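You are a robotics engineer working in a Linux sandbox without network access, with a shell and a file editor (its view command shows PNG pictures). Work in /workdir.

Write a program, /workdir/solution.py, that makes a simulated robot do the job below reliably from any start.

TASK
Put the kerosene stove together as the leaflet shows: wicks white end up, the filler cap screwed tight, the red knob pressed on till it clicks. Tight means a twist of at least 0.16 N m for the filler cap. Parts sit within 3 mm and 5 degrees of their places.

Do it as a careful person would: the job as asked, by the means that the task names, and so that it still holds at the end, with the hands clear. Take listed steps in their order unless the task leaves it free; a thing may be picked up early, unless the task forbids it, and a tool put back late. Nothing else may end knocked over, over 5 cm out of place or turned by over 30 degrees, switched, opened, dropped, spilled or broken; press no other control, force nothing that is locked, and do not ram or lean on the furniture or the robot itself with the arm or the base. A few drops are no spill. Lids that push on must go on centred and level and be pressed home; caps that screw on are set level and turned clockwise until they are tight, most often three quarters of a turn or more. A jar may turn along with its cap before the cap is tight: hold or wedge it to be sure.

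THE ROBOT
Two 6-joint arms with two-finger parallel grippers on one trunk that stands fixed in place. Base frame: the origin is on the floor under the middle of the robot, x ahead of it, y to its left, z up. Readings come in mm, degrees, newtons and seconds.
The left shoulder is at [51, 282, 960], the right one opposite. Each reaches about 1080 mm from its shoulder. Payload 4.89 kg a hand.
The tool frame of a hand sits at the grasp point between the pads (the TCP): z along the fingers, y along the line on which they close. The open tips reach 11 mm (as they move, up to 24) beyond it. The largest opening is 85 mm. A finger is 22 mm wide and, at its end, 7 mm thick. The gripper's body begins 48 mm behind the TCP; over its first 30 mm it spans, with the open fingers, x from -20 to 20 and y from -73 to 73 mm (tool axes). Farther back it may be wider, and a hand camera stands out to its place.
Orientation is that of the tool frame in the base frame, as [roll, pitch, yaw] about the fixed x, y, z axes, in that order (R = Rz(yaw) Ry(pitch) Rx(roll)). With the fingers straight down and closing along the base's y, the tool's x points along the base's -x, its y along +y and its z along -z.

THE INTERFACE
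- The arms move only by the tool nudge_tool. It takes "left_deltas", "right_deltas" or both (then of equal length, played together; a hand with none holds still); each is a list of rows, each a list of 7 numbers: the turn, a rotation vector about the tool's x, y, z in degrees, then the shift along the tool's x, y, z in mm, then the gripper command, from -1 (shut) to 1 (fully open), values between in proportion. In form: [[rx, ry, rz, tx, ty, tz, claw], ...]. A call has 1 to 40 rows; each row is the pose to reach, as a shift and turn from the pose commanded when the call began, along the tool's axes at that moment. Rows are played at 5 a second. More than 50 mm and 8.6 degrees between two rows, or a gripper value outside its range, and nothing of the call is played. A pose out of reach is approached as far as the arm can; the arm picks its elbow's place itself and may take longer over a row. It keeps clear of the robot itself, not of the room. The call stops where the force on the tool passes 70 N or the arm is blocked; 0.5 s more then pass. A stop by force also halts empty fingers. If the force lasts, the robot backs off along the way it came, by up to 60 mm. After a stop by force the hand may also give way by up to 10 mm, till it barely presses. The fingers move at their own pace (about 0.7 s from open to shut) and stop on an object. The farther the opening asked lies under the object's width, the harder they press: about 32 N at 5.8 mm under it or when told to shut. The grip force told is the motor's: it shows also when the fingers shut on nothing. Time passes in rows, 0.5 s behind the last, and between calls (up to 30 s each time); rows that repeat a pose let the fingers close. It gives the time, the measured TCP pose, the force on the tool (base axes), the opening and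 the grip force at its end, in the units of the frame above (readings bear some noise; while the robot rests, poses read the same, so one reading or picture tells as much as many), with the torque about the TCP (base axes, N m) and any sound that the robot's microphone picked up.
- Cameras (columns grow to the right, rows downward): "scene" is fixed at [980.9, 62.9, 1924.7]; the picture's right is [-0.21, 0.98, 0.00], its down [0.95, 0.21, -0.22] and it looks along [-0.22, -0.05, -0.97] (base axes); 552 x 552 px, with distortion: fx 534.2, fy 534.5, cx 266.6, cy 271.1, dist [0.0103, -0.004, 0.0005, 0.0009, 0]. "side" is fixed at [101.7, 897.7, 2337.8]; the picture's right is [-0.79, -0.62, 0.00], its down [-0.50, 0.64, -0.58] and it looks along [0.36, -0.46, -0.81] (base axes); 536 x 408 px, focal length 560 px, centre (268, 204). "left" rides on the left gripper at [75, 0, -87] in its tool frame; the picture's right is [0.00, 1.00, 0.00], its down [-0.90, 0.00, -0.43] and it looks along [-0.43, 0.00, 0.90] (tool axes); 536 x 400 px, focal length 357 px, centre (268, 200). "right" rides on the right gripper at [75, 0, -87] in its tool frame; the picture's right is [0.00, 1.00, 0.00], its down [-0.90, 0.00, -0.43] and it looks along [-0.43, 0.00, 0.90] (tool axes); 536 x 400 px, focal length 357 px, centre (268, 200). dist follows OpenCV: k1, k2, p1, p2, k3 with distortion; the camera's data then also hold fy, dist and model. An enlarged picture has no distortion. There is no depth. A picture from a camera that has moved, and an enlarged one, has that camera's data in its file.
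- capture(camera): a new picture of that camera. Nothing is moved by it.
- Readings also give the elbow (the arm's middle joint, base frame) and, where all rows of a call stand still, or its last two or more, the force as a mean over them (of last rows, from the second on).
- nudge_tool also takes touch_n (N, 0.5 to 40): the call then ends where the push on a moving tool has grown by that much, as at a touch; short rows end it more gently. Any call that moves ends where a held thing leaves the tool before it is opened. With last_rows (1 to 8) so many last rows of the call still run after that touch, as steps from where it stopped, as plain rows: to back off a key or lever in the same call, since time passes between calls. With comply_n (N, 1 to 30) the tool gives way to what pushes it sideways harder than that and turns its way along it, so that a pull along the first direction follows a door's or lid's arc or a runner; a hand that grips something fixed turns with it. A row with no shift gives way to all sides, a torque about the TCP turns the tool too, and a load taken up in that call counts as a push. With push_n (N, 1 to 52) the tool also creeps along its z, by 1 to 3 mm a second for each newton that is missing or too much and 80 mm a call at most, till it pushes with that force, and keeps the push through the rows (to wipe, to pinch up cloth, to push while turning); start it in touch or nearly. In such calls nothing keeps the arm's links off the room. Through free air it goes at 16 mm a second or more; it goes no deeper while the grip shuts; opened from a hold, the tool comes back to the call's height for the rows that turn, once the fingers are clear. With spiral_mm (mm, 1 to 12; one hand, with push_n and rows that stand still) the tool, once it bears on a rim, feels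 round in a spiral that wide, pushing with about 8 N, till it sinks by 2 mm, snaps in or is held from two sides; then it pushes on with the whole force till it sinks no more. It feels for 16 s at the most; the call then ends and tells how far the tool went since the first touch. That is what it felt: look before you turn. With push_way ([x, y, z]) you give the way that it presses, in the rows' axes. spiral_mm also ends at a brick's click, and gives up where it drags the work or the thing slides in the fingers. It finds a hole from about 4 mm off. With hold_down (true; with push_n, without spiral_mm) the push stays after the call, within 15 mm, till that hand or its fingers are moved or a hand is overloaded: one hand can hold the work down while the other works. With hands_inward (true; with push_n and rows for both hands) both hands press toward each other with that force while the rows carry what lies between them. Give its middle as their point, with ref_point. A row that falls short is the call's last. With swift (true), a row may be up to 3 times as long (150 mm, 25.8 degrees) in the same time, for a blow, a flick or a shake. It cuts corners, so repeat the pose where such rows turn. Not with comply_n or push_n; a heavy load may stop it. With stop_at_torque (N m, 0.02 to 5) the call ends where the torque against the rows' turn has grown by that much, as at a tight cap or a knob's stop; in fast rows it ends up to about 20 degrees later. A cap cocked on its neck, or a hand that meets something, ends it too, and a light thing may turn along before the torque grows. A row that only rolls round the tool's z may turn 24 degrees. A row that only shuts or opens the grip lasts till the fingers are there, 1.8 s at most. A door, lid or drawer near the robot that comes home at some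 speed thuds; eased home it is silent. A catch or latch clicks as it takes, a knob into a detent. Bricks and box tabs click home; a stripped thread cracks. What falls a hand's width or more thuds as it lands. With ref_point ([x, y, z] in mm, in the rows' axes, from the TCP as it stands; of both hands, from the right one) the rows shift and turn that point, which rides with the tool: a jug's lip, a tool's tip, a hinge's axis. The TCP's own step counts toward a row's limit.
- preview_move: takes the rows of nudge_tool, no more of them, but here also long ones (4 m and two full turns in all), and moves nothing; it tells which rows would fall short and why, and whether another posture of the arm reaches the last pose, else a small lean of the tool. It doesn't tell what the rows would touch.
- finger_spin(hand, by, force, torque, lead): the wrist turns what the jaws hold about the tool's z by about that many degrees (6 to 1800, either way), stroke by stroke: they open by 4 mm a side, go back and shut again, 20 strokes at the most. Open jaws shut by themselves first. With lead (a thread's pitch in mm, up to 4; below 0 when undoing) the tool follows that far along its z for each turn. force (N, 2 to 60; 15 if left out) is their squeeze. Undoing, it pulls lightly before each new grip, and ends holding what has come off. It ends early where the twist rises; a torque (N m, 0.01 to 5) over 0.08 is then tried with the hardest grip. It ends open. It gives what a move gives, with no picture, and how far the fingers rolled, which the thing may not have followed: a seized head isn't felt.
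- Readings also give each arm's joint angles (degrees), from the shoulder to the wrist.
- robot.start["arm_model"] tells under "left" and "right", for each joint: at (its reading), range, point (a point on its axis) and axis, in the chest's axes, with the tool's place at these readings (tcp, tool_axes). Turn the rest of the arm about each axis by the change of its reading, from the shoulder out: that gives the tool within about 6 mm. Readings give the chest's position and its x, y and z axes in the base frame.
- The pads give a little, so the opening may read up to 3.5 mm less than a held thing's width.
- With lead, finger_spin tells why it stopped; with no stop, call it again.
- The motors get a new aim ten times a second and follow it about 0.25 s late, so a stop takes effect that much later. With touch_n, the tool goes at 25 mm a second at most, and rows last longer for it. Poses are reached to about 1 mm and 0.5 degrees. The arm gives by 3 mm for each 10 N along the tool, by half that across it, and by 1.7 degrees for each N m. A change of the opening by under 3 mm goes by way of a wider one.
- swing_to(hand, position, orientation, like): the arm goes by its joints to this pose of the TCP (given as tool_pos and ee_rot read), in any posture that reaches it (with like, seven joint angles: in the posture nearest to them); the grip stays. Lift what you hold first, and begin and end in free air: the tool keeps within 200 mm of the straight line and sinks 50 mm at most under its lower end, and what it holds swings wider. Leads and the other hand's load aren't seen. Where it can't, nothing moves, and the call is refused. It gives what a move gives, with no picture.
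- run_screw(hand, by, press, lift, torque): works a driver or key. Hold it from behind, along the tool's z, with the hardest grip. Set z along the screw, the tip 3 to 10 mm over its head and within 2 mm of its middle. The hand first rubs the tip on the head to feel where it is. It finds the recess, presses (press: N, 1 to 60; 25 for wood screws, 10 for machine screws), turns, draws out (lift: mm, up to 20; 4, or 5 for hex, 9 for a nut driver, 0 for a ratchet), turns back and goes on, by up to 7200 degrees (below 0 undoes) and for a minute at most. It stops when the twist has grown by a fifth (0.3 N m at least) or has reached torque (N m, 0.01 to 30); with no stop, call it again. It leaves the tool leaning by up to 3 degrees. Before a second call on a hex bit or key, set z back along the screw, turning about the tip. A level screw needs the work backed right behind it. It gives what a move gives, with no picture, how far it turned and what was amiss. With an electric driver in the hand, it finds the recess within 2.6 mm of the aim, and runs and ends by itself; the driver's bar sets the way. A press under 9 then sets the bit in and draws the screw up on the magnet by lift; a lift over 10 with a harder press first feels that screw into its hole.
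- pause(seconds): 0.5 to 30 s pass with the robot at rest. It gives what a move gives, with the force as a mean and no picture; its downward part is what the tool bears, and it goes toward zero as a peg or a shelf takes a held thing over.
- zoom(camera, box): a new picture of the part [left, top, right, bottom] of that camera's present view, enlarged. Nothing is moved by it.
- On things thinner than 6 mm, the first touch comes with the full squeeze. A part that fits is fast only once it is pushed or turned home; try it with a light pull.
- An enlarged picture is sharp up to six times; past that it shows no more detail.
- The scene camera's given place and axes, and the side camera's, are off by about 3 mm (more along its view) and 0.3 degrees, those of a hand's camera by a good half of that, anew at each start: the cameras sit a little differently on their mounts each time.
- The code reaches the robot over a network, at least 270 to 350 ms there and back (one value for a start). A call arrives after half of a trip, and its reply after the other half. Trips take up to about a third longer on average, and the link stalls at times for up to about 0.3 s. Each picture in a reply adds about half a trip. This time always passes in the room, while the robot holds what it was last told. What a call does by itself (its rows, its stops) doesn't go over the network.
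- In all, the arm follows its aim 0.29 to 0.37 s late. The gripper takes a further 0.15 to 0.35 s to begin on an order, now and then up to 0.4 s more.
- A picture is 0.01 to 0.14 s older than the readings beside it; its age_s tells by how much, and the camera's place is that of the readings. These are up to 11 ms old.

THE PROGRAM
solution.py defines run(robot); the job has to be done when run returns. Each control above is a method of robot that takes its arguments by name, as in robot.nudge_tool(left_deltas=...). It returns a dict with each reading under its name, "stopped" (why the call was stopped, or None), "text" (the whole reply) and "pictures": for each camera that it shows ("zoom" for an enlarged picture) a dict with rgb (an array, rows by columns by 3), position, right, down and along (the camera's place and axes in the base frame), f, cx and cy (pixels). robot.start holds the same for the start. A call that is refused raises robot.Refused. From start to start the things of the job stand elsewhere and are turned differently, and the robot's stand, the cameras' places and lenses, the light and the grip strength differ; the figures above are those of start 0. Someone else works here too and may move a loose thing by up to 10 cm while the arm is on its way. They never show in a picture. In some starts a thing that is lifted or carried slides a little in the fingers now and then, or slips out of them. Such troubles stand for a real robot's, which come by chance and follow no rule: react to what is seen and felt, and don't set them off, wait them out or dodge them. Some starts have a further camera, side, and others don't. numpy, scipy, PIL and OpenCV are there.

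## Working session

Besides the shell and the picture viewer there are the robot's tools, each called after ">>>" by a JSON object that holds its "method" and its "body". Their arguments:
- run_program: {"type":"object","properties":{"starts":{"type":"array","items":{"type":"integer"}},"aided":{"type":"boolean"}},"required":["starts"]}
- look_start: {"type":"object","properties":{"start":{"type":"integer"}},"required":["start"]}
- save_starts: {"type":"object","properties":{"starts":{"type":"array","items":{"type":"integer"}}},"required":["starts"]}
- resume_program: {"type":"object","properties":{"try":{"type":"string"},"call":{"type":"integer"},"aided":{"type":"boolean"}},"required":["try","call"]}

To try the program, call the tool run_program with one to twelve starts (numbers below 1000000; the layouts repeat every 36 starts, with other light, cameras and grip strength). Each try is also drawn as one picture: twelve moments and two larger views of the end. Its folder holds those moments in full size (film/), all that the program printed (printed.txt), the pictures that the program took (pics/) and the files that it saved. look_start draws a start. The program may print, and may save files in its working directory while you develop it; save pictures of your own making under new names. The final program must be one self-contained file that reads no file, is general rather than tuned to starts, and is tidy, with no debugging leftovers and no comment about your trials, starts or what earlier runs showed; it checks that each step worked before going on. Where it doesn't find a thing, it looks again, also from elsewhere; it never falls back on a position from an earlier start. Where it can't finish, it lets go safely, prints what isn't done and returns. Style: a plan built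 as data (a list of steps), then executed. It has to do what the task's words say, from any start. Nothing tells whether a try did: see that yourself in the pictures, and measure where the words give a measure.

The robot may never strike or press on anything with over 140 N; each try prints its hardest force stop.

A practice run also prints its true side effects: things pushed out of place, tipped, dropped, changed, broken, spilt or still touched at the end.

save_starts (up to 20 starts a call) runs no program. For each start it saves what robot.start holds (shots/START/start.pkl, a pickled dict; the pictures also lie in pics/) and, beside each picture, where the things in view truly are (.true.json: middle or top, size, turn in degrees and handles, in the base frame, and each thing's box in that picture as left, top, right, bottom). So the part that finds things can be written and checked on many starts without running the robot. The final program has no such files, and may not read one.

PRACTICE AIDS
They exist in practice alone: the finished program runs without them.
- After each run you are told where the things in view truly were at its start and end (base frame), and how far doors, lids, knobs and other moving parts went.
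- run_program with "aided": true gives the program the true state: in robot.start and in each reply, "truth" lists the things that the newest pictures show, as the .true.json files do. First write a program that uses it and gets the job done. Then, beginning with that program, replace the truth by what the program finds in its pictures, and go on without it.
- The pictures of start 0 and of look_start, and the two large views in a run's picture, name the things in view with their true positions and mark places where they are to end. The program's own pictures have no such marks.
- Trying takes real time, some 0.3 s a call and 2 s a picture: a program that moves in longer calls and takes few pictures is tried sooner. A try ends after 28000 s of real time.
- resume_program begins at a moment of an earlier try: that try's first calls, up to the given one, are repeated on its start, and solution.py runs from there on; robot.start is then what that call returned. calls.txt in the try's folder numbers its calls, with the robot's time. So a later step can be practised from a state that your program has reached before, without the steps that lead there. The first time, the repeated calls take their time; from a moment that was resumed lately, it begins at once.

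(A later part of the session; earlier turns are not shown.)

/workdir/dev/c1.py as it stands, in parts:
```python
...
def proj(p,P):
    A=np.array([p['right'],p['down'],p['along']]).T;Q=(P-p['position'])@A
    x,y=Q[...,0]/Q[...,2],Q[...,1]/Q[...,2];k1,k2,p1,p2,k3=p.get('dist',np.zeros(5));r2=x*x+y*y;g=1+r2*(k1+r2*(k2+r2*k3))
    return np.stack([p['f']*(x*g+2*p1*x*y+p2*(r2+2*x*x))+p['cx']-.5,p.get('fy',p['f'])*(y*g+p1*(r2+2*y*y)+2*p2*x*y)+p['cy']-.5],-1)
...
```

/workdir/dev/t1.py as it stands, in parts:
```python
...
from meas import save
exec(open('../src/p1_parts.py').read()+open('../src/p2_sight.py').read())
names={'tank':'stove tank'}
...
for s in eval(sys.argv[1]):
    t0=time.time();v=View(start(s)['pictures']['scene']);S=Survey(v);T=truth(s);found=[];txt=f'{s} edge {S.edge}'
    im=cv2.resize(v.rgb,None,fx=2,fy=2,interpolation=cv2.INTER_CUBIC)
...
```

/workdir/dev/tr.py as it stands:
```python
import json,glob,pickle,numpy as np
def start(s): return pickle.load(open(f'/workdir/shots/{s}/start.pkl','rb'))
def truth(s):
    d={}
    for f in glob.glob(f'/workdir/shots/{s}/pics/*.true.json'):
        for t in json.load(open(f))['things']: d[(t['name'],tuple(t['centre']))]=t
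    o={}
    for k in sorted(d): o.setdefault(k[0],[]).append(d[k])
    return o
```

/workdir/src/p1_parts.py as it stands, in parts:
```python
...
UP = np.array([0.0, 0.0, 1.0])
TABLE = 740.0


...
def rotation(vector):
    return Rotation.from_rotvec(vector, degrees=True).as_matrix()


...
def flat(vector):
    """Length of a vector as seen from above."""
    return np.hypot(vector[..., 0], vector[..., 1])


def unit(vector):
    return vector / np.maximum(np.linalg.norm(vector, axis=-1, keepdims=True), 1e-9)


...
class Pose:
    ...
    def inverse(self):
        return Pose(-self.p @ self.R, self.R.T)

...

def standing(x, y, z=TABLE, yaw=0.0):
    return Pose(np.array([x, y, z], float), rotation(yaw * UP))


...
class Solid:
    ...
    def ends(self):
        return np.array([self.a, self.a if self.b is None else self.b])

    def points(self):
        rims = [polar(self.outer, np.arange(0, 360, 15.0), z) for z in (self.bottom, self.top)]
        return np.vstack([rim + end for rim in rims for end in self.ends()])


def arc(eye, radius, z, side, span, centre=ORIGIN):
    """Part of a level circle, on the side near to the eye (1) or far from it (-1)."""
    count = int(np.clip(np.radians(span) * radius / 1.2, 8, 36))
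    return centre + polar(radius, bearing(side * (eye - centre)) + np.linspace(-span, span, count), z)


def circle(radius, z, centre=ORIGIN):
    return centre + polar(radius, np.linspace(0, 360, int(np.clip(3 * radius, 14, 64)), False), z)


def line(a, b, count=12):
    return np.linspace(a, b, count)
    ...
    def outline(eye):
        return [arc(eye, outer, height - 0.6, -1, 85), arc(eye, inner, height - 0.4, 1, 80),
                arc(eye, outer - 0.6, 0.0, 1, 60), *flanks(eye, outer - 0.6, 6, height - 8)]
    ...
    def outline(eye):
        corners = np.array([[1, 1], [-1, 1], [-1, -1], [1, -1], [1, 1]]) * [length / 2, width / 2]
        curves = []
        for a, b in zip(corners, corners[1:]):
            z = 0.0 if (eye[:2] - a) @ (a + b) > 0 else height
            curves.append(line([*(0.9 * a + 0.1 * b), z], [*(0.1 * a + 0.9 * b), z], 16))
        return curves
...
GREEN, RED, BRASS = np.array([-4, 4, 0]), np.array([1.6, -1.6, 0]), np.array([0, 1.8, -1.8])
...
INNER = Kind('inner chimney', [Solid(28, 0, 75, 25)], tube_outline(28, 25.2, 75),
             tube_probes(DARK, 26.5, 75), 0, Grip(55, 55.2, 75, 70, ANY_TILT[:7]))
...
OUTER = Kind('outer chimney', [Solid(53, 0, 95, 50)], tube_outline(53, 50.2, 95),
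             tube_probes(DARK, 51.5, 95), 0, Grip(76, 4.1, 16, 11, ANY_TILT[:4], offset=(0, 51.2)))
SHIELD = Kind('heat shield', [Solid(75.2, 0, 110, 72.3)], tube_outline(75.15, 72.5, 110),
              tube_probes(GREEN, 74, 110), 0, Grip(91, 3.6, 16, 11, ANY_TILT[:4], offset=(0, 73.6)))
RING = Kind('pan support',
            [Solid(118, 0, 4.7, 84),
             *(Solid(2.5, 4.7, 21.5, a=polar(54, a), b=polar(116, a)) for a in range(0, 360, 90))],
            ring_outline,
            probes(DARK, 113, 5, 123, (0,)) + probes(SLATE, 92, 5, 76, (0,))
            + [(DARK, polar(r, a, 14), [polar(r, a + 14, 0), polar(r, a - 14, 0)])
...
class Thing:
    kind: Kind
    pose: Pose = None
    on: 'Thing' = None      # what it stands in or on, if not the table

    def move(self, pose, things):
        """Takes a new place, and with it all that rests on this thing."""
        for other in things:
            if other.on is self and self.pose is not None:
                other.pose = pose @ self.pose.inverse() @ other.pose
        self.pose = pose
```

View /workdir/pics/a.png

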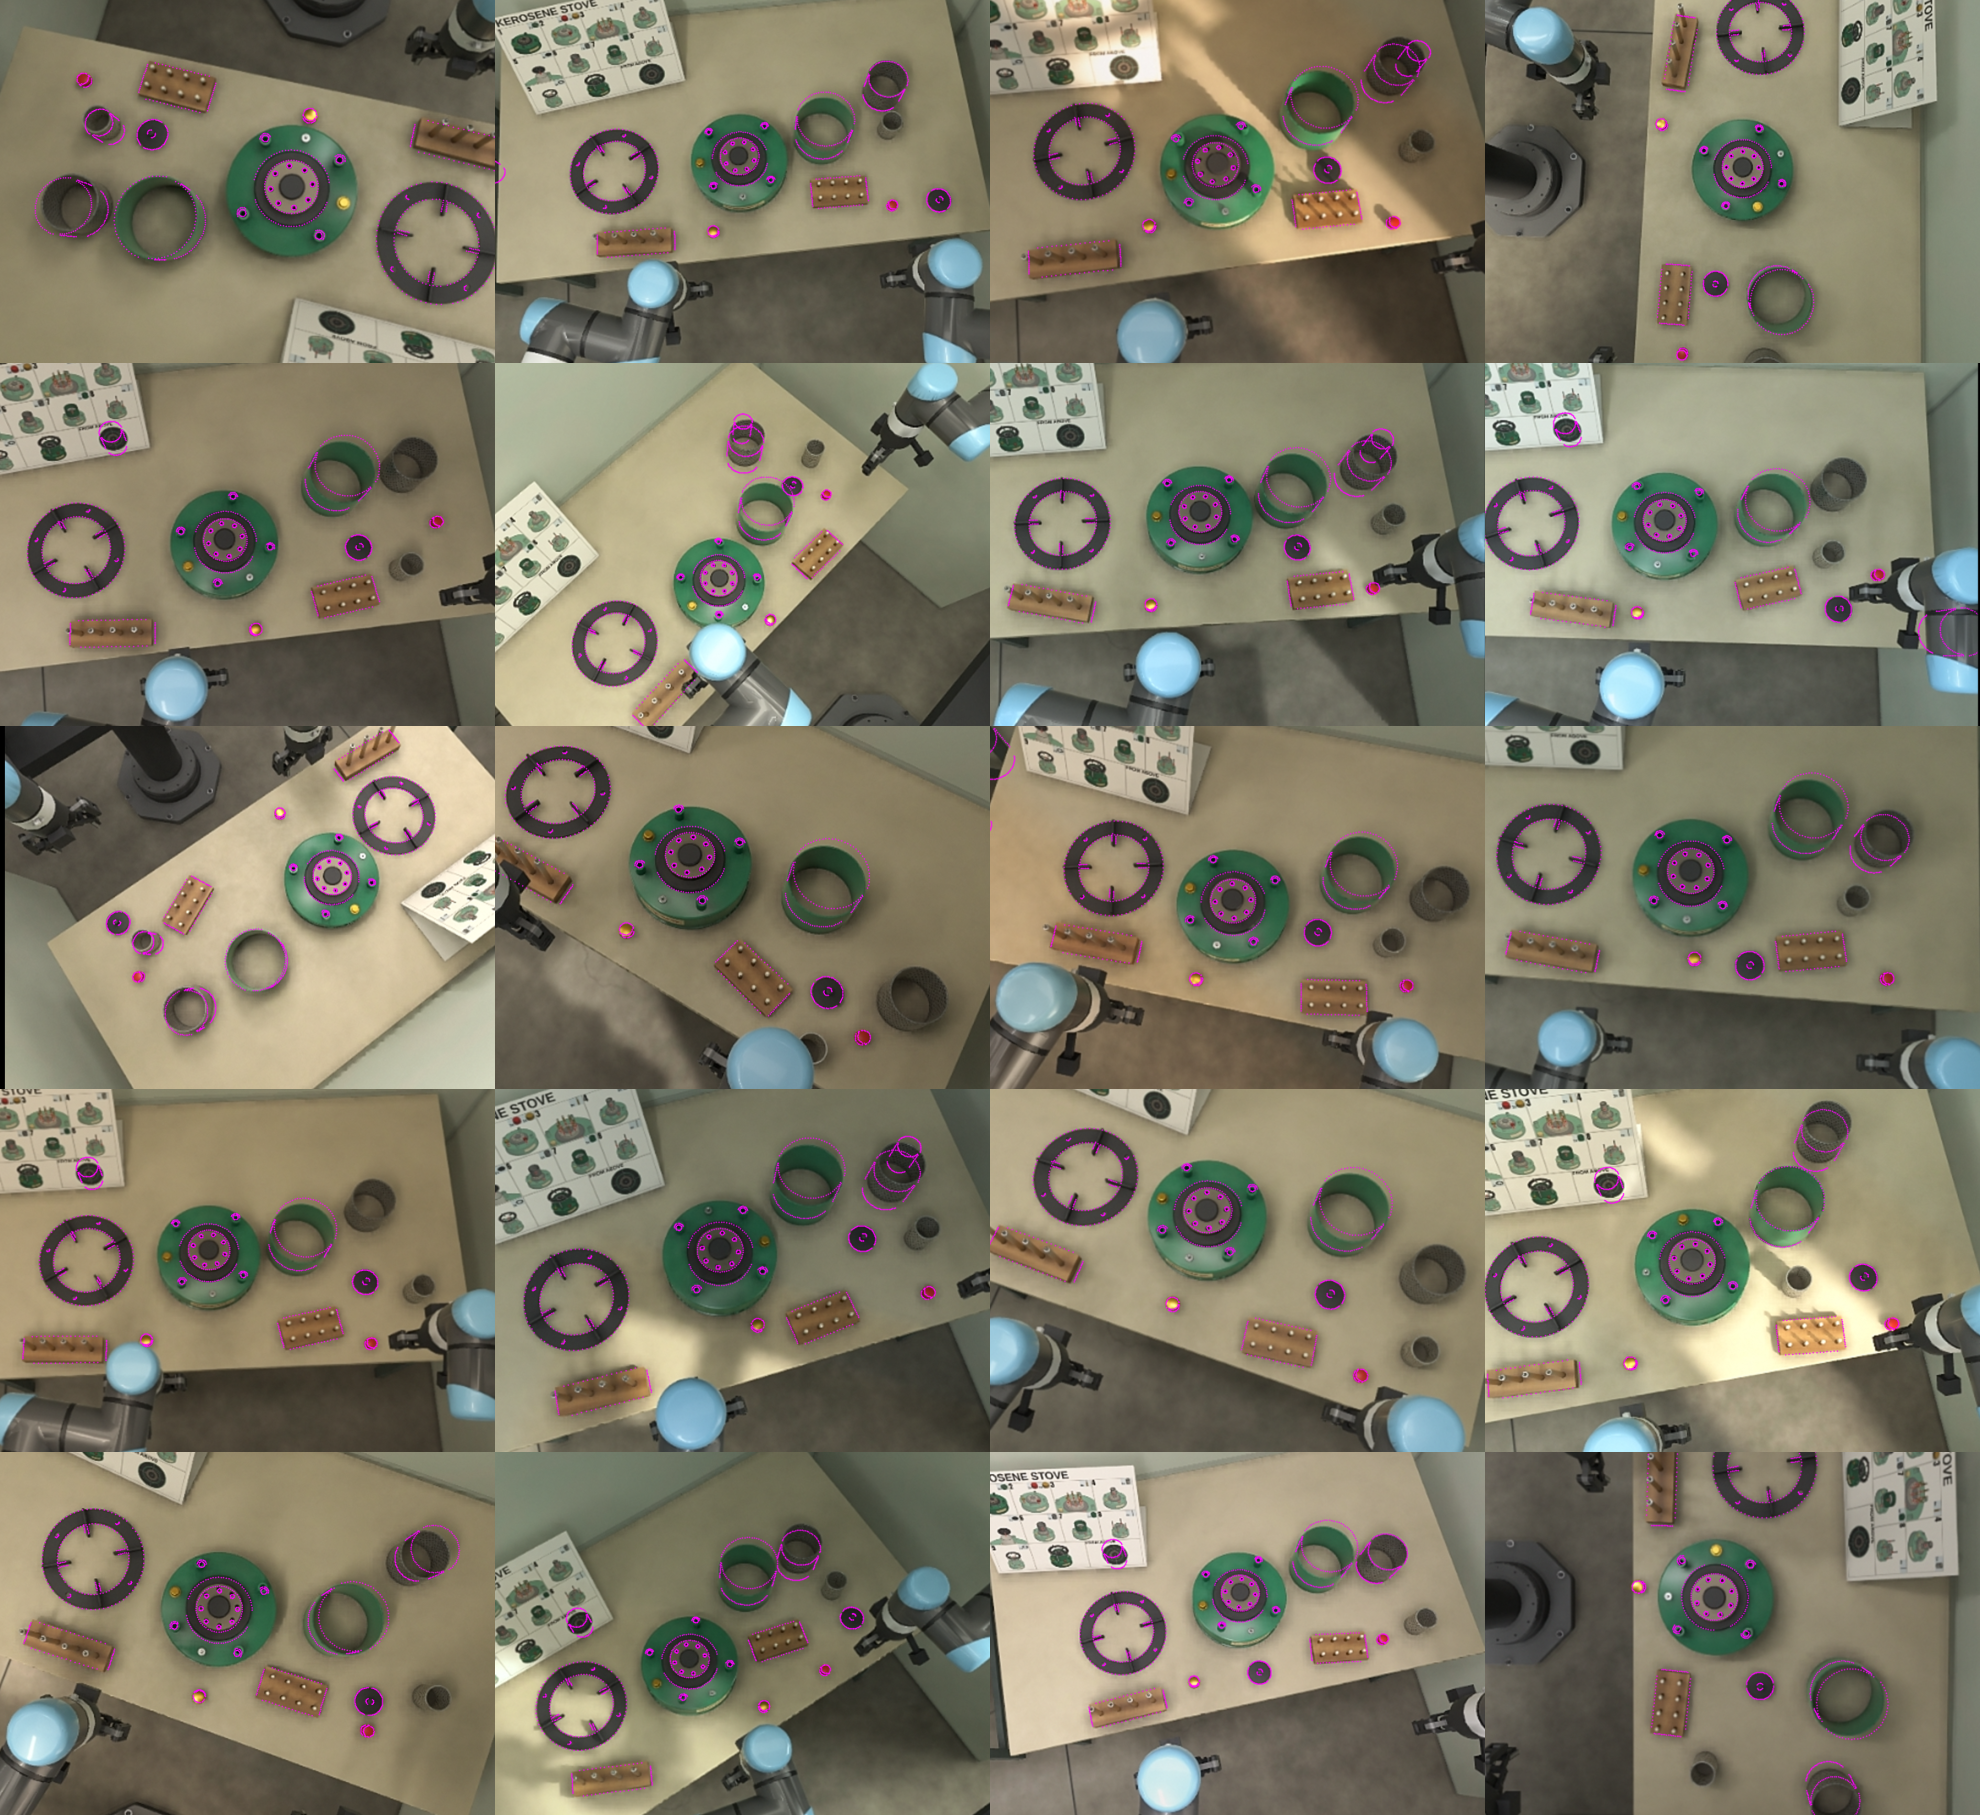

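```bash
cd /workdir/src && cat > p2_sight.py <<'E'

# ------------------------------------------------------------------------------------- pictures

class View:
    """One picture and the camera that took it."""

    def __init__(self, picture, arm=None):
        self.rgb, self.arm = picture['rgb'], arm
        u, _, vt = np.linalg.svd(np.array([picture['right'], picture['down'], picture['along']]).T)
        self.told = Pose(np.array(picture['position'], float), u @ vt)
        self.focal = np.array([picture['f'], picture.get('fy', picture['f'])])
        self.centre = np.array([picture['cx'], picture['cy']]) - 0.5
        self.distortion = picture.get('dist')
        self.size = np.array(self.rgb.shape[1::-1])
        self.hidden = np.zeros(self.rgb.shape[:2], np.uint8)
        self.tones = cv2.GaussianBlur(np.sqrt(self.rgb.astype(np.float32) + 4) * 16, (0, 0), 0.7)

    @property
    def camera(self):
        return self.told @ self.arm.mount_error if self.arm else self.told

    def project(self, points, camera=None):
        camera = camera or self.camera
        local = (points - camera.p) @ camera.R
        xy = local[..., :2] / np.maximum(local[..., 2:], 1.0)
        if self.distortion is not None:
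            k1, k2, p1, p2, k3 = self.distortion
            x, y = np.moveaxis(np.clip(xy, -1.5, 1.5), -1, 0)
            r2 = x * x + y * y
            gain = 1 + r2 * (k1 + r2 * (k2 + r2 * k3))
            xy = np.stack([x * gain + 2 * p1 * x * y + p2 * (r2 + 2 * x * x),
                           y * gain + p1 * (r2 + 2 * y * y) + 2 * p2 * x * y], -1)
        return self.centre + self.focal * xy

    def scale(self, point):
        """Pixels to the mm at that point."""
        return self.focal[0] / np.linalg.norm(point - self.told.p)

    def at(self, image, pixels):
        spot = np.clip(np.round(pixels).astype(int), 0, self.size - 1)
        return image[spot[..., 1], spot[..., 0]]

    def shows(self, pixels):
        return np.all((pixels > 3) & (pixels < self.size - 4), -1) & (self.at(self.hidden, pixels) == 0)

    def hide(self, points):
        """Marks what a convex body covers."""
        hull = cv2.convexHull(np.clip(self.project(points), -9000, 9000).astype(np.int32))
        cv2.fillConvexPoly(self.hidden, hull, 1)
        cv2.polylines(self.hidden, [hull], True, 1, 5)

    def edge_field(self, blur):
        """For each pixel a complex number: twice the angle of its edge, near 1 in size if clear."""
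        tones = cv2.GaussianBlur(self.tones, (0, 0), max(blur, 0.1))
        gx, gy = (cv2.Sobel(tones, cv2.CV_32F, *order, scale=0.125) for order in ((1, 0), (0, 1)))
        slope = gx + 1j * gy
        field_ = (slope ** 2).sum(-1) / ((np.abs(slope) ** 2).sum(-1) + 16 / (1 + blur ** 2))
        field_[[0, -1]] = field_[:, [0, -1]] = field_[self.hidden > 0] = 0
        return field_

    def nearest_edges(self, pixels, normals, reach):
        """Offsets along the normals to the clearest edges within reach, and which were found."""
        steps = np.arange(-reach - 1, reach + 1.01, 0.25)
        rays = pixels[:, None] + steps[:, None] * normals[:, None]
        tones = np.stack([map_coordinates(self.tones[..., channel], [rays[..., 1], rays[..., 0]],
                                          order=1, mode='nearest') for channel in range(3)], -1)
        slope, steps = np.linalg.norm(tones[:, 4:] - tones[:, :-4], axis=-1), steps[2:-2]
        peak = (slope[:, 1:-1] >= slope[:, :-2]) & (slope[:, 1:-1] > slope[:, 2:])
        merit = peak * slope[:, 1:-1] * np.exp(-(steps[1:-1] / reach) ** 2)
        best, rows = merit.argmax(1) + 1, np.arange(len(pixels))
        before, top, after = (slope[rows, best + k] for k in (-1, 0, 1))
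        offsets = steps[best] + 0.125 * (before - after) / np.minimum(before - 2 * top + after, -1e-6)
        return offsets, (merit.max(1) > 0) & (top > 2.5)


def moved(pose, motion, pivot):
    """The pose after a shift (first three) and a turn about the pivot (last three)."""
    turn = rotation(motion[3:])
    return Pose(pivot + turn @ (pose.p - pivot) + motion[:3], turn @ pose.R)


def lattice(**ranges):
    """All motions on a grid, from (reach, step) for any of x, y, z, rx, ry, rz."""
    axes = [np.arange(-reach, reach + step / 2, step)
            for reach, step in (ranges.get(name, (0, 1)) for name in ('x', 'y', 'z', 'rx', 'ry', 'rz'))]
    return np.stack(np.meshgrid(*axes, indexing='ij'), -1).reshape(-1, 6)


class Match:
    """Lays the outline of a part over pictures of it. What is lower than the floor is not seen."""

    def __init__(self, kind, views, floor=-np.inf):
        self.kind, self.views, self.floor = kind, views, floor

    def traces(self, pose):
        """For each view: the outline's visible points, their pixels and their normals there."""
        for view in self.views:
            curves = self.kind.outline(pose.inverse()(view.camera.p))
            points = np.vstack(curves)
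            ahead = points + 0.1 * unit(np.vstack([np.gradient(curve, axis=0) for curve in curves]))
            pixels = view.project(pose(points))
            normals = unit(view.project(pose(ahead)) - pixels)[:, ::-1] * [1, -1]
            seen = view.shows(pixels) & (pose(points)[:, 2] > self.floor)
            if seen.sum() > 5:
                yield view, points[seen], pixels[seen], normals[seen]

    def scores(self, pose, motions, pivot, tolerance):
        """For each motion, how well the moved outline lies on edges (up to 1)."""
        turns, total, count = rotation(motions[:, 3:]), np.zeros(len(motions)), 0
        for view, points, _, normals in self.traces(pose):
            places = (pose(points) - pivot) @ turns.transpose(0, 2, 1) + (pivot + motions[:, None, :3])
            edges = view.at(view.edge_field(tolerance * view.scale(pose.p)), view.project(places))
            total += (edges @ (normals @ [1, -1j]) ** 2).real
            count += len(points)
        return total / max(count, 20)

    def search(self, pose, motions, pivot, tolerance):
        return moved(pose, motions[self.scores(pose, motions, pivot, tolerance).argmax()], pivot)

    def sightings(self, pose, reach):
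        """The edges found within so many mm of the outline."""
        found = []
        for view, points, pixels, normals in self.traces(pose):
            offsets, good = view.nearest_edges(pixels, normals, max(1.5, reach * view.scale(pose.p)))
            found.append((view, points[good], (pixels + offsets[:, None] * normals)[good], normals[good]))
        return found

    @staticmethod
    def misses(pose, sightings):
        return np.concatenate([np.zeros(0)] + [((view.project(pose(points)) - pixels) * normals).sum(1)
                                               for view, points, pixels, normals in sightings])

    def refine(self, pose, freedom, pivot, reaches=(2.0, 1.0, 0.6)):
        """Fits the pose; freedom tells how far it may be off in each of the six motions."""
        basis = np.diag(np.array(freedom, float))
        basis = basis[basis.any(1)]
        amounts = np.zeros(len(basis))
        for reach in reaches:
            sightings = self.sightings(moved(pose, amounts @ basis, pivot), reach)
            amounts = least_squares(
                lambda x: np.append(self.misses(moved(pose, x @ basis, pivot), sightings), 0.7 * x),
                amounts, loss='cauchy', f_scale=max(reach, 0.5), max_nfev=15).x
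        return moved(pose, amounts @ basis, pivot)

    def support(self, pose):
        """The share of the visible outline that lies on an edge of the right direction."""
        hits = []
        for view, _, pixels, normals in self.traces(pose):
            slack = max(0.8, 0.35 * view.scale(pose.p))
            offsets, good = view.nearest_edges(pixels, normals, 2 * slack)
            edges = view.at(view.edge_field(0.8), pixels + offsets[:, None] * normals)
            aligned = (edges * (normals @ [1, -1j]) ** 2).real > 0.6 * np.abs(edges)
            hits += list(good & aligned & (np.abs(offsets) < slack))
        return sum(hits) / max(len(hits), 20)


class Survey:
    """The table as a picture shows it from above, for finding things by their tints."""
    STEP, BORDER = 2.0, 70

    def __init__(self, view):
        self.view, self.layers = view, {}
        self.logs = np.log(view.rgb.astype(np.float32) + 6)
        self.xs, self.ys = np.arange(420, 1330, self.STEP), np.arange(-860, 800, self.STEP)
        self.grid = np.stack(np.meshgrid(self.xs, self.ys, 0.0, indexing='ij'), -1)[:, :, 0]
        top = self.rectified(0)
        middle = (np.abs(self.grid[..., 0] - 870) < 200) & (np.abs(self.grid[..., 1]) < 480)
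        self.table = np.nanmedian(top[middle], 0)
        self.edge = max(self.near_edge(top[:, np.abs(self.ys - y) < 200]) for y in (-200, 200))

    def rectified(self, z):
        pixels = self.view.project(self.grid + (TABLE + z) * UP).astype(np.float32)
        return cv2.remap(self.logs, pixels[..., 0], pixels[..., 1], cv2.INTER_LINEAR,
                         borderValue=(np.nan,) * 3)

    def near_edge(self, strip):
        """Where the dark floor gives way to the table."""
        rise = np.nan_to_num(strip[4:, :, 1] - strip[:-4, :, 1])
        return self.xs[2:-2][np.median(rise, 1)[self.xs[2:-2] < 800].argmax()]

    def layer(self, z):
        """The colours at that height against the table's, and how much each is the table's own."""
        if z not in self.layers:
            logs = np.nan_to_num(self.rectified(z) - self.table)
            cast = np.hypot(0.6 * (logs[..., 0] - logs[..., 1]), logs[..., 1] - logs[..., 2])
            self.layers[z] = logs, np.clip(1.7 - cast / 0.1, 0.4, 1)
        return self.layers[z]

    def tint_scores(self, kind, yaw, cells):
        """How well the probes of a kind stand out from the table, for each of the cells."""
        def shifted(image, offset):
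            steps = np.round(rotation(yaw * UP) @ offset / self.STEP).astype(int)
            return image[tuple(slice(c.start + k, c.stop + k, c.step) for c, k in zip(cells, steps))]

        total = 0
        for tint, point, beside in kind.probes:
            own, best = shifted(self.layer(point[2])[0], point), -0.5
            for spot in beside:
                other, bare = (shifted(image, spot) for image in self.layer(spot[2]))
                best = np.maximum(best, np.minimum((own - other) @ tint.astype(np.float32), 1) * bare)
            total = total + best
        return total / len(kind.probes)

    def candidates(self, kind, others, count):
        """The best places for such a thing on the table, clear of the others, with their scores."""
        whole = [slice(self.BORDER, len(axis) - self.BORDER, 2) for axis in (self.xs, self.ys)]
        places = self.grid[tuple(whole)] + TABLE * UP
        yaws = np.linspace(0, kind.symmetry, 18 if kind.symmetry == 180 else 1, False)
        score = np.max([self.tint_scores(kind, yaw, whole) for yaw in yaws], 0)
        score[places[..., 0] < self.edge] = -1
        for other in others:
            room = beside_solid(places, other.kind.solids[0], other.pose, hollow=False)
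            score[room < 0.7 * kind.solids[0].outer] = -1
        for _ in range(count):
            cell = np.unravel_index(score.argmax(), score.shape)
            score[flat(places - places[cell]) < 30] = -1
            near = [slice(c.start + 2 * k - 2, c.start + 2 * k + 3) for c, k in zip(whole, cell)]
            yaws = np.arange(0, kind.symmetry or 1, 3.0)
            fine = np.array([self.tint_scores(kind, yaw, near) for yaw in yaws])
            weights = np.exp((fine - fine.max()) / 0.02)
            place = np.average(self.grid[tuple(near)].reshape(-1, 3), 0, weights.sum(0).ravel())
            yield float(fine.max()), standing(*place[:2], TABLE, yaws[weights.sum((1, 2)).argmax()])

    def find(self, kind, others):
        """The best place and its score. Tubes have little colour, so their outlines count too."""
        if not kind.solids[0].inner or kind is RING:
            return next(self.candidates(kind, others, 1))
        match, found = Match(kind, [self.view]), []
        for score, pose in self.candidates(kind, others, 10):
            pose = match.search(pose, lattice(x=(32, 2), y=(32, 2)), pose.p, 1.5)
            pose = match.refine(pose, (9, 9, 0, 0, 0, 0), pose.p, (4, 2))
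            if all(beside_solid(pose.p, other.kind.solids[0], other.pose, hollow=False)
                   > 0.7 * kind.radius for other in others):
                found.append((min(score + 0.2, match.scores(pose, lattice(), pose.p, 1.0)[0]), pose))
        return max(found, key=lambda entry: entry[0], default=(0.0, None))


def beside_solid(points, solid, pose, hollow=True):
    """How far points lie to the side of a solid, as seen from above."""
    a, b = pose(solid.ends() + [[0, 0, solid.bottom], [0, 0, solid.top]])[:, :2]
    share = np.clip((points[..., :2] - a) @ (b - a) / max((b - a) @ (b - a), 1e-6), 0, 1)
    radius = flat(points[..., :2] - a - share[..., None] * (b - a))
    if hollow and solid.inner and pose.lean < 10:
        return np.maximum(radius - solid.outer, solid.inner - radius)
    return radius - solid.outer

E
cd ../dev && python t1.py "range(20)" 2 | sed -e 's/| pan su.*| flame/| flame/'
```

```text
0 edge 624.0 | tank 0.65/0.15 [13 -4] 0 | heat s 0.77/0.28 [12 -2] | flame  0.99/0.37 [14 -2] | outer  0.82/0.23 [12  0] | inner  0.83/0.42 [13 -1] 19.4s
1 edge 652.0 | tank 0.65/0.23 [-7  2] 0 | heat s 0.83/0.24 [-8  2] | flame  0.98/0.44 [-10   5] | outer  0.84/0.48 [-11   2] | inner  0.55/0.48 [199 632] 13.4s
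2 edge 658.0 | tank 0.65/0.21 [-1  6] -2 | heat s 0.81/0.24 [0 7] | flame  0.95/0.42 [-1  6] | outer  0.83/0.22 [0 6] | inner  0.74/0.68 [0 6] 15.3s
3 edge 618.0 | tank 0.65/0.17 [7 0] 1 | heat s 0.81/0.28 [8 0] | flame  0.97/0.35 [7 0] | outer  0.75/0.33 [8 0] | inner  0.76/0.29 [8 0] 16.3s
4 edge 620.0 | tank 0.65/0.27 [ 7 -6] 2 | heat s 0.86/0.30 [ 5 -5] | flame  0.99/0.49 [ 6 -5] | outer  0.85/0.42 [ 5 -5] | inner  0.83/0.52 [ 5 -3] 15.2s
5 edge 614.0 | tank 0.59/0.23 [4 1] 2 | heat s 0.91/0.51 [2 3] | flame  0.83/0.49 [0 1] | outer  0.90/0.42 [1 3] | inner  0.81/0.55 [2 4] 13.8s
6 edge 660.0 | tank 0.64/0.21 [0 5] 1 | heat s 0.87/0.27 [-1  5] | flame  0.98/0.53 [-1  6] | outer  0.83/0.46 [-2  6] | inner  0.86/0.47 [-2  6] 13.3s
7 edge 610.0 | tank 0.64/0.21 [0 0] 2 | heat s 0.84/0.55 [-1  3] | flame  0.98/0.62 [0 4] | outer  0.82/0.35 [-2  4] | inner  0.73/0.55 [-1  4] 15.1s
8 edge 608.0 | tank 0.64/0.11 [-2  2] 1 | heat s 0.73/0.37 [-1  2] | flame  0.98/0.35 [-1  3] | outer  0.80/0.31 [0 4] | inner  0.82/0.35 [-3  4] 15.1s
9 edge 616.0 | tank 0.65/0.17 [ 3 -5] 1 | heat s 0.89/0.50 [ 4 -3] | flame  0.98/0.32 [ 5 -4] | outer  0.81/0.30 [ 6 -2] | inner  0.52/0.33 [461 616] 14.6s
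10 edge 616.0 | tank 0.65/0.18 [7 2] 2 | heat s 0.83/0.46 [4 0] | flame  0.97/0.48 [5 1] | outer  0.80/0.38 [4 0] | inner  0.41/0.38 [  75 1033] 14.8s
11 edge 660.0 | tank 0.65/0.18 [1 0] 0 | heat s 0.83/0.19 [0 0] | flame  0.99/0.36 [ 0 -1] | outer  0.82/0.21 [0 0] | inner  0.78/0.50 [1 0] 13.2s
12 edge 606.0 | tank 0.64/0.18 [-1  6] 3 | heat s 0.83/0.41 [-4  7] | flame  0.97/0.56 [-3  9] | outer  0.83/0.40 [-5  8] | inner  0.81/0.57 [-4  9] 12.8s
13 edge 608.0 | tank 0.65/0.20 [0 0] -1 | heat s 0.89/0.20 [1 1] | flame  0.98/0.49 [0 1] | outer  0.87/0.44 [0 0] | inner  0.83/0.59 [0 1] 13.7s
14 edge 656.0 | tank 0.64/0.19 [-3 -1] 2 | heat s 0.86/0.50 [-4 -1] | flame  0.99/0.40 [-5 -1] | outer  0.78/0.22 [-5  0] | inner  0.80/0.51 [-5  0] 14.3s
15 edge 608.0 | tank 0.65/0.20 [ 0 -5] -2 | heat s 0.85/0.56 [ 0 -8] | flame  1.00/0.54 [-1 -8] | outer  0.85/0.50 [ 1 -8] | inner  0.83/0.46 [-2 -7] 12.5s
16 edge 612.0 | tank 0.65/0.17 [ 1 -2] 1 | heat s 0.88/0.27 [ 0 -2] | flame  0.97/0.45 [-1 -1] | outer  0.90/0.35 [-1 -3] | inner  0.81/0.36 [-2 -1] 15.1s
17 edge 592.0 | tank 0.65/0.22 [-19   6] 1 | heat s 0.86/0.34 [-18   9] | flame  0.97/0.51 [-16   8] | outer  0.83/0.36 [-17  11] | inner  0.84/0.58 [-17   9] 13.3s
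18 edge 658.0 | tank 0.65/0.21 [-1 -1] 2 | heat s 0.91/0.29 [-2  0] | flame  0.93/0.47 [-1  0] | outer  0.86/0.31 [-2  1] | inner  0.89/0.57 [-2  0] 15.0s
19 edge 620.0 | tank 0.63/0.14 [9 3] 1 | heat s 0.88/0.19 [8 1] | flame  0.99/0.37 [9 1] | outer  0.81/0.39 [8 0] | inner  0.84/0.32 [8 2] 13.9s
```

```bash
cd /workdir/src && python - <<'E'
import re
s=open('p2_sight.py').read()
a=s.index('class Survey:');b=s.index('def beside_solid')
s=s[:a]+'''class Survey:
    """The table as a picture shows it from above, for finding things by their tints."""
    STEP, BORDER = 2.0, 70

    def __init__(self, view, table):
        self.view, self.layers = view, {}
        self.logs = np.log(view.rgb.astype(np.float32) + 6)
        self.xs, self.ys = np.arange(420, 1330, self.STEP), np.arange(-860, 800, self.STEP)
        self.grid = np.stack(np.meshgrid(self.xs, self.ys, table, indexing='ij'), -1)[:, :, 0]
        top = self.rectified(0)
        middle = (np.abs(self.grid[..., 0] - 870) < 200) & (np.abs(self.grid[..., 1]) < 480)
        self.colour = np.nanmedian(top[middle], 0)
        self.edge = max(self.near_edge(top[:, np.abs(self.ys - y) < 200]) for y in (-200, 200))

    def rectified(self, z):
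        pixels = self.view.project(self.grid + z * UP).astype(np.float32)
        return cv2.remap(self.logs, pixels[..., 0], pixels[..., 1], cv2.INTER_LINEAR,
                         borderValue=(np.nan,) * 3)

    def near_edge(self, strip):
        """Where the dark floor gives way to the table."""
        rise = np.nan_to_num(strip[4:, :, 1] - strip[:-4, :, 1])
        return self.xs[2:-2][np.median(rise, 1)[self.xs[2:-2] < 800].argmax()]

    def layer(self, tint, z):
        """How strong the tint is at that height, and how much the colour there is the table's."""
        if (tuple(tint), z) not in self.layers:
            logs = np.nan_to_num(self.rectified(z) - self.colour)
            cast = np.hypot(0.6 * (logs[..., 0] - logs[..., 1]), logs[..., 1] - logs[..., 2])
            bare = np.clip(1.7 - cast / 0.1, 0.4, 1) if tint is not GREEN else np.ones_like(cast)
            self.layers[tuple(tint), z] = logs @ tint.astype(np.float32), bare
        return self.layers[tuple(tint), z]

    def tint_scores(self, kind, yaw, cells):
        """How well the probes of a kind stand out from the table, for each of the cells."""
        def shifted(image, offset):
            steps = np.round(turn @ offset / self.STEP).astype(int)
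            return image[tuple(slice(c.start + k, c.stop + k, c.step) for c, k in zip(cells, steps))]

        total, turn = 0, rotation(yaw * UP)
        for tint, point, beside in kind.probes:
            own, best = shifted(self.layer(tint, point[2])[0], point), -0.5
            for spot in beside:
                other, bare = (shifted(image, spot) for image in self.layer(tint, spot[2]))
                best = np.maximum(best, np.minimum(own - other, 1) * bare)
            total = total + best
        return total / len(kind.probes)

    def candidates(self, kind, others, count):
        """The best places for such a thing on the table, clear of the others, with their scores."""
        whole = [slice(self.BORDER, len(axis) - self.BORDER, 2) for axis in (self.xs, self.ys)]
        places = self.grid[tuple(whole)]
        yaws = np.linspace(0, kind.symmetry, 18 if kind.symmetry == 180 else 1, False)
        score = np.max([self.tint_scores(kind, yaw, whole) for yaw in yaws], 0)
        score[places[..., 0] < self.edge] = -1
        for other in others:
            score[other.room(places) < 0.7 * kind.solids[0].outer] = -1
        for _ in range(count):
            cell = np.unravel_index(score.argmax(), score.shape)
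            score[flat(places - places[cell]) < 40] = -1
            near = [slice(c.start + 2 * k - 2, c.start + 2 * k + 3) for c, k in zip(whole, cell)]
            yaws = np.arange(0, kind.symmetry or 1, 3.0)
            fine = np.array([self.tint_scores(kind, yaw, near) for yaw in yaws])
            weights = np.exp((fine - fine.max()) / 0.02)
            place = np.average(self.grid[tuple(near)].reshape(-1, 3), 0, weights.sum(0).ravel())
            yield float(fine.max()), standing(place, yaws[weights.sum((1, 2)).argmax()])

    def find(self, kind, others):
        """The best place and its score. Tubes have little colour, so their outlines count too."""
        if kind not in (INNER, OUTER, SHIELD):
            return next(self.candidates(kind, others, 1))
        match, found = Match(kind, [self.view]), []
        for score, pose in self.candidates(kind, others, 30 if kind is INNER else 8):
            pose = match.search(pose, lattice(x=(32, 2), y=(32, 2)), pose.p, 1.5)
            if all(other.room(pose.p) > 0.7 * kind.radius for other in others):
                found.append((min(score + 0.3, match.scores(pose, lattice(), pose.p, 1.5)[0]), pose))
        score, pose = max(found, key=lambda entry: entry[0], default=(0.0, None))
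        return score, pose and match.refine(pose, (3, 3, 0, 0, 0, 0), pose.p, (3, 2))

'''
s=s.replace('''        """For each pixel a complex number: twice the angle of its edge, near 1 in size if clear."""
        tones = cv2.GaussianBlur(self.tones, (0, 0), max(blur, 0.1))
        gx, gy = (cv2.Sobel(tones, cv2.CV_32F, *order, scale=0.125) for order in ((1, 0), (0, 1)))
        slope = gx + 1j * gy
        field_ = (slope ** 2).sum(-1) / ((np.abs(slope) ** 2).sum(-1) + 16 / (1 + blur ** 2))
        field_[[0, -1]] = field_[:, [0, -1]] = field_[self.hidden > 0] = 0
        return field_
''','''        """For each pixel a complex number: twice the angle of its edge, near 1 in size if clear."""
        blur = max(round(2 * blur) / 2, 0.5)
        if blur not in self.fields:
            tones = cv2.GaussianBlur(self.tones, (0, 0), blur)
            gx, gy = (cv2.Sobel(tones, cv2.CV_32F, *order, scale=0.125) for order in ((1, 0), (0, 1)))
            edges = ((gx + 1j * gy) ** 2).sum(-1) / ((gx ** 2 + gy ** 2).sum(-1) + 16 / (1 + blur ** 2))
            edges[[0, -1]] = edges[:, [0, -1]] = 0
            self.fields[blur] = edges
        return np.where(self.hidden, 0, self.fields[blur])
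''').replace('''(0, 0), 0.7)

    @property''','''(0, 0), 0.7)
        self.fields = {}

    @property''').replace("return self.told @ self.arm.mount_error if self.arm else self.told","return self.told.shifted(-self.arm.bias) @ self.arm.mount_error if self.arm else self.told")
s=s.replace('''    def hide(self, points):
        """Marks what a convex body covers."""
        hull = cv2.convexHull(np.clip(self.project(points), -9000, 9000).astype(np.int32))
        cv2.fillConvexPoly(self.hidden, hull, 1)
        cv2.polylines(self.hidden, [hull], True, 1, 5)
''','''    def hide(self, bodies):
        """Marks what these convex bodies cover, and nothing else."""
        self.hidden[:] = 0
        for corners in bodies:
            hull = cv2.convexHull(np.clip(self.project(corners), -9000, 9000).astype(np.int32))
            cv2.fillConvexPoly(self.hidden, hull, 1)
            cv2.polylines(self.hidden, [hull], True, 1, 5)
''')
open('p2_sight.py','w').write(s)
s=open('p1_parts.py').read()
s=s.replace('''def standing(x, y, z=TABLE, yaw=0.0):
    return Pose(np.array([x, y, z], float), rotation(yaw * UP))''','''def standing(place, yaw=0.0):
    return Pose(np.array(place, float), rotation(yaw * UP))''').replace("TABLE = 740.0\n","USUAL_TABLE_HEIGHT = 740.0\n")
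s=s.replace('''        return np.vstack([rim + end for rim in rims for end in self.ends()])
''','''        return np.vstack([rim + end for rim in rims for end in self.ends()])

    def beside(self, points, pose, hollow=True):
        """How far points lie to the side of it, as seen from above."""
        a, b = pose(self.ends() + [[0, 0, self.bottom], [0, 0, self.top]])[:, :2]
        share = np.clip((points[..., :2] - a) @ (b - a) / max((b - a) @ (b - a), 1e-6), 0, 1)
        radius = flat(points[..., :2] - a - share[..., None] * (b - a))
        if hollow and self.inner and pose.lean < 10:
            return np.maximum(radius - self.outer, self.inner - radius)
        return radius - self.outer

    def summit(self, pose):
        return pose(self.points())[:, 2].max()
''')
a=s.index('    def move(self, pose, things)')
s=s[:a]+'''    def room(self, points):
        """How far points lie from its footprint."""
        return self.kind.solids[0].beside(points, self.pose, hollow=False)

    def bodies(self):
        return [self.pose(solid.points()) for solid in self.kind.solids]

'''
s=s.replace("    on: 'Thing' = None      # what it stands in or on, if not the table\n","    on: 'Thing' = None      # what it stands in or is fitted to, if not the table\n")
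open('p1_parts.py','w').write(s)
E
cd ../dev && sed -i 's/S=Survey(v)/S=Survey(v,740.)/' t1.py && python t1.py "range(20)" 2 | sed -e 's/| heat.*| outer/| outer/'; python - <<'E'
from tr import *
from scipy.spatial.transform import Rotation as Rot
np.set_printoptions(suppress=True,precision=3,linewidth=150)
for s in range(0,20,3):
    st=start(s)
    for h in('left','right'):
        p=st['pictures'][h];R=Rot.from_euler('xyz',st[h+'_ee_rot'],degrees=True).as_matrix()
        print(s,h,(p['position']-st[h+'_tool_pos'])@R,p['along']@R,end=' ')
    print()
E
```

```text
0 edge 624.0 | tank 0.90/0.20 [14 -4] 0 | outer  0.81/0.25 [12  0] | inner  0.84/0.48 [13 -1] 9.8s
1 edge 652.0 | tank 0.90/0.25 [-7  0] 0 | outer  0.86/0.48 [-11   2] | inner  0.81/0.57 [-11   3] 7.3s
2 edge 658.0 | tank 0.90/0.23 [-2  3] 1 | outer  0.85/0.22 [0 6] | inner  0.77/0.66 [0 6] 7.0s
3 edge 618.0 | tank 0.90/0.18 [ 7 -1] 1 | outer  0.85/0.29 [8 0] | inner  0.81/0.56 [8 0] 7.2s
4 edge 620.0 | tank 0.89/0.25 [ 7 -5] 2 | outer  0.86/0.48 [ 5 -5] | inner  0.86/0.55 [ 5 -3] 7.4s
5 edge 614.0 | tank 0.86/0.28 [5 2] -1 | outer  0.91/0.37 [1 3] | inner  0.91/0.57 [2 4] 6.8s
6 edge 660.0 | tank 0.88/0.24 [0 3] 1 | outer  0.86/0.47 [-2  6] | inner  0.88/0.53 [-2  6] 7.3s
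7 edge 610.0 | tank 0.89/0.22 [0 1] 2 | outer  0.88/0.34 [-2  4] | inner  0.83/0.57 [0 4] 6.9s
8 edge 608.0 | tank 0.89/0.12 [-2  1] 1 | outer  0.84/0.33 [0 4] | inner  0.85/0.43 [-3  4] 7.5s
9 edge 616.0 | tank 0.89/0.24 [ 5 -2] 1 | outer  0.82/0.11 [ 6 -2] | inner  0.53/0.37 [461 616] 5.8s
10 edge 616.0 | tank 0.90/0.23 [5 3] -1 | outer  0.82/0.53 [4 0] | inner  0.80/0.52 [3 2] 5.8s
11 edge 660.0 | tank 0.90/0.19 [0 0] 0 | outer  0.86/0.23 [0 0] | inner  0.79/0.52 [1 0] 6.4s
12 edge 606.0 | tank 0.88/0.19 [-1  6] 3 | outer  0.84/0.41 [-5  8] | inner  0.87/0.58 [-4  9] 7.1s
13 edge 608.0 | tank 0.90/0.25 [-1  0] -1 | outer  0.91/0.40 [0 0] | inner  0.85/0.62 [0 1] 7.3s
14 edge 656.0 | tank 0.88/0.20 [-2 -2] 2 | outer  0.83/0.23 [-5  0] | inner  0.81/0.51 [-5  0] 7.2s
15 edge 608.0 | tank 0.89/0.22 [ 0 -7] 1 | outer  0.88/0.53 [ 1 -8] | inner  0.86/0.49 [-2 -7] 7.1s
16 edge 612.0 | tank 0.90/0.23 [ 0 -1] -2 | outer  0.92/0.36 [-1 -3] | inner  0.80/0.56 [-2 -1] 7.7s
17 edge 592.0 | tank 0.90/0.28 [-19   6] 1 | outer  0.84/0.36 [-17  11] | inner  0.91/0.57 [-17   9] 7.9s
18 edge 658.0 | tank 0.89/0.25 [0 0] 2 | outer  0.88/0.31 [-2  1] | inner  0.91/0.62 [-2  0] 7.8s
19 edge 620.0 | tank 0.88/0.23 [9 4] -2 | outer  0.83/0.40 [8 0] | inner  0.87/0.50 [8 2] 7.1s
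0 left [ 74.3  -1.2 -87.3] [-0.431  0.     0.902] 0 right [ 74.3  -0.1 -86. ] [-0.431 -0.     0.902] 
3 left [ 74.7  -1.5 -87.5] [-0.43  -0.001  0.903] 3 right [ 74.8    -0.231 -86.   ] [-0.43   0.     0.903] 
6 left [ 74.3   1.2 -87.4] [-0.431 -0.     0.902] 6 right [ 75.4   0.4 -85.9] [-0.431  0.     0.902] 
9 left [ 76.6   0.5 -87.5] [-0.431 -0.     0.902] 9 right [ 75.6  -0.4 -85.9] [-0.431  0.     0.902] 
12 left [ 73.9   1.6 -87.3] [-0.431 -0.001  0.902] 12 right [ 75.1   0.4 -85.7] [-0.431 -0.001  0.902] 
15 left [ 74.   -0.9 -87.3] [-0.431  0.001  0.902] 15 right [ 74.8   0.2 -86.1] [-0.431  0.001  0.902] 
18 left [ 76.1  -1.3 -87.7] [-0.431 -0.002  0.902] 18 right [ 75.2  -0.5 -85.6] [-0.431 -0.002  0.902] 
```

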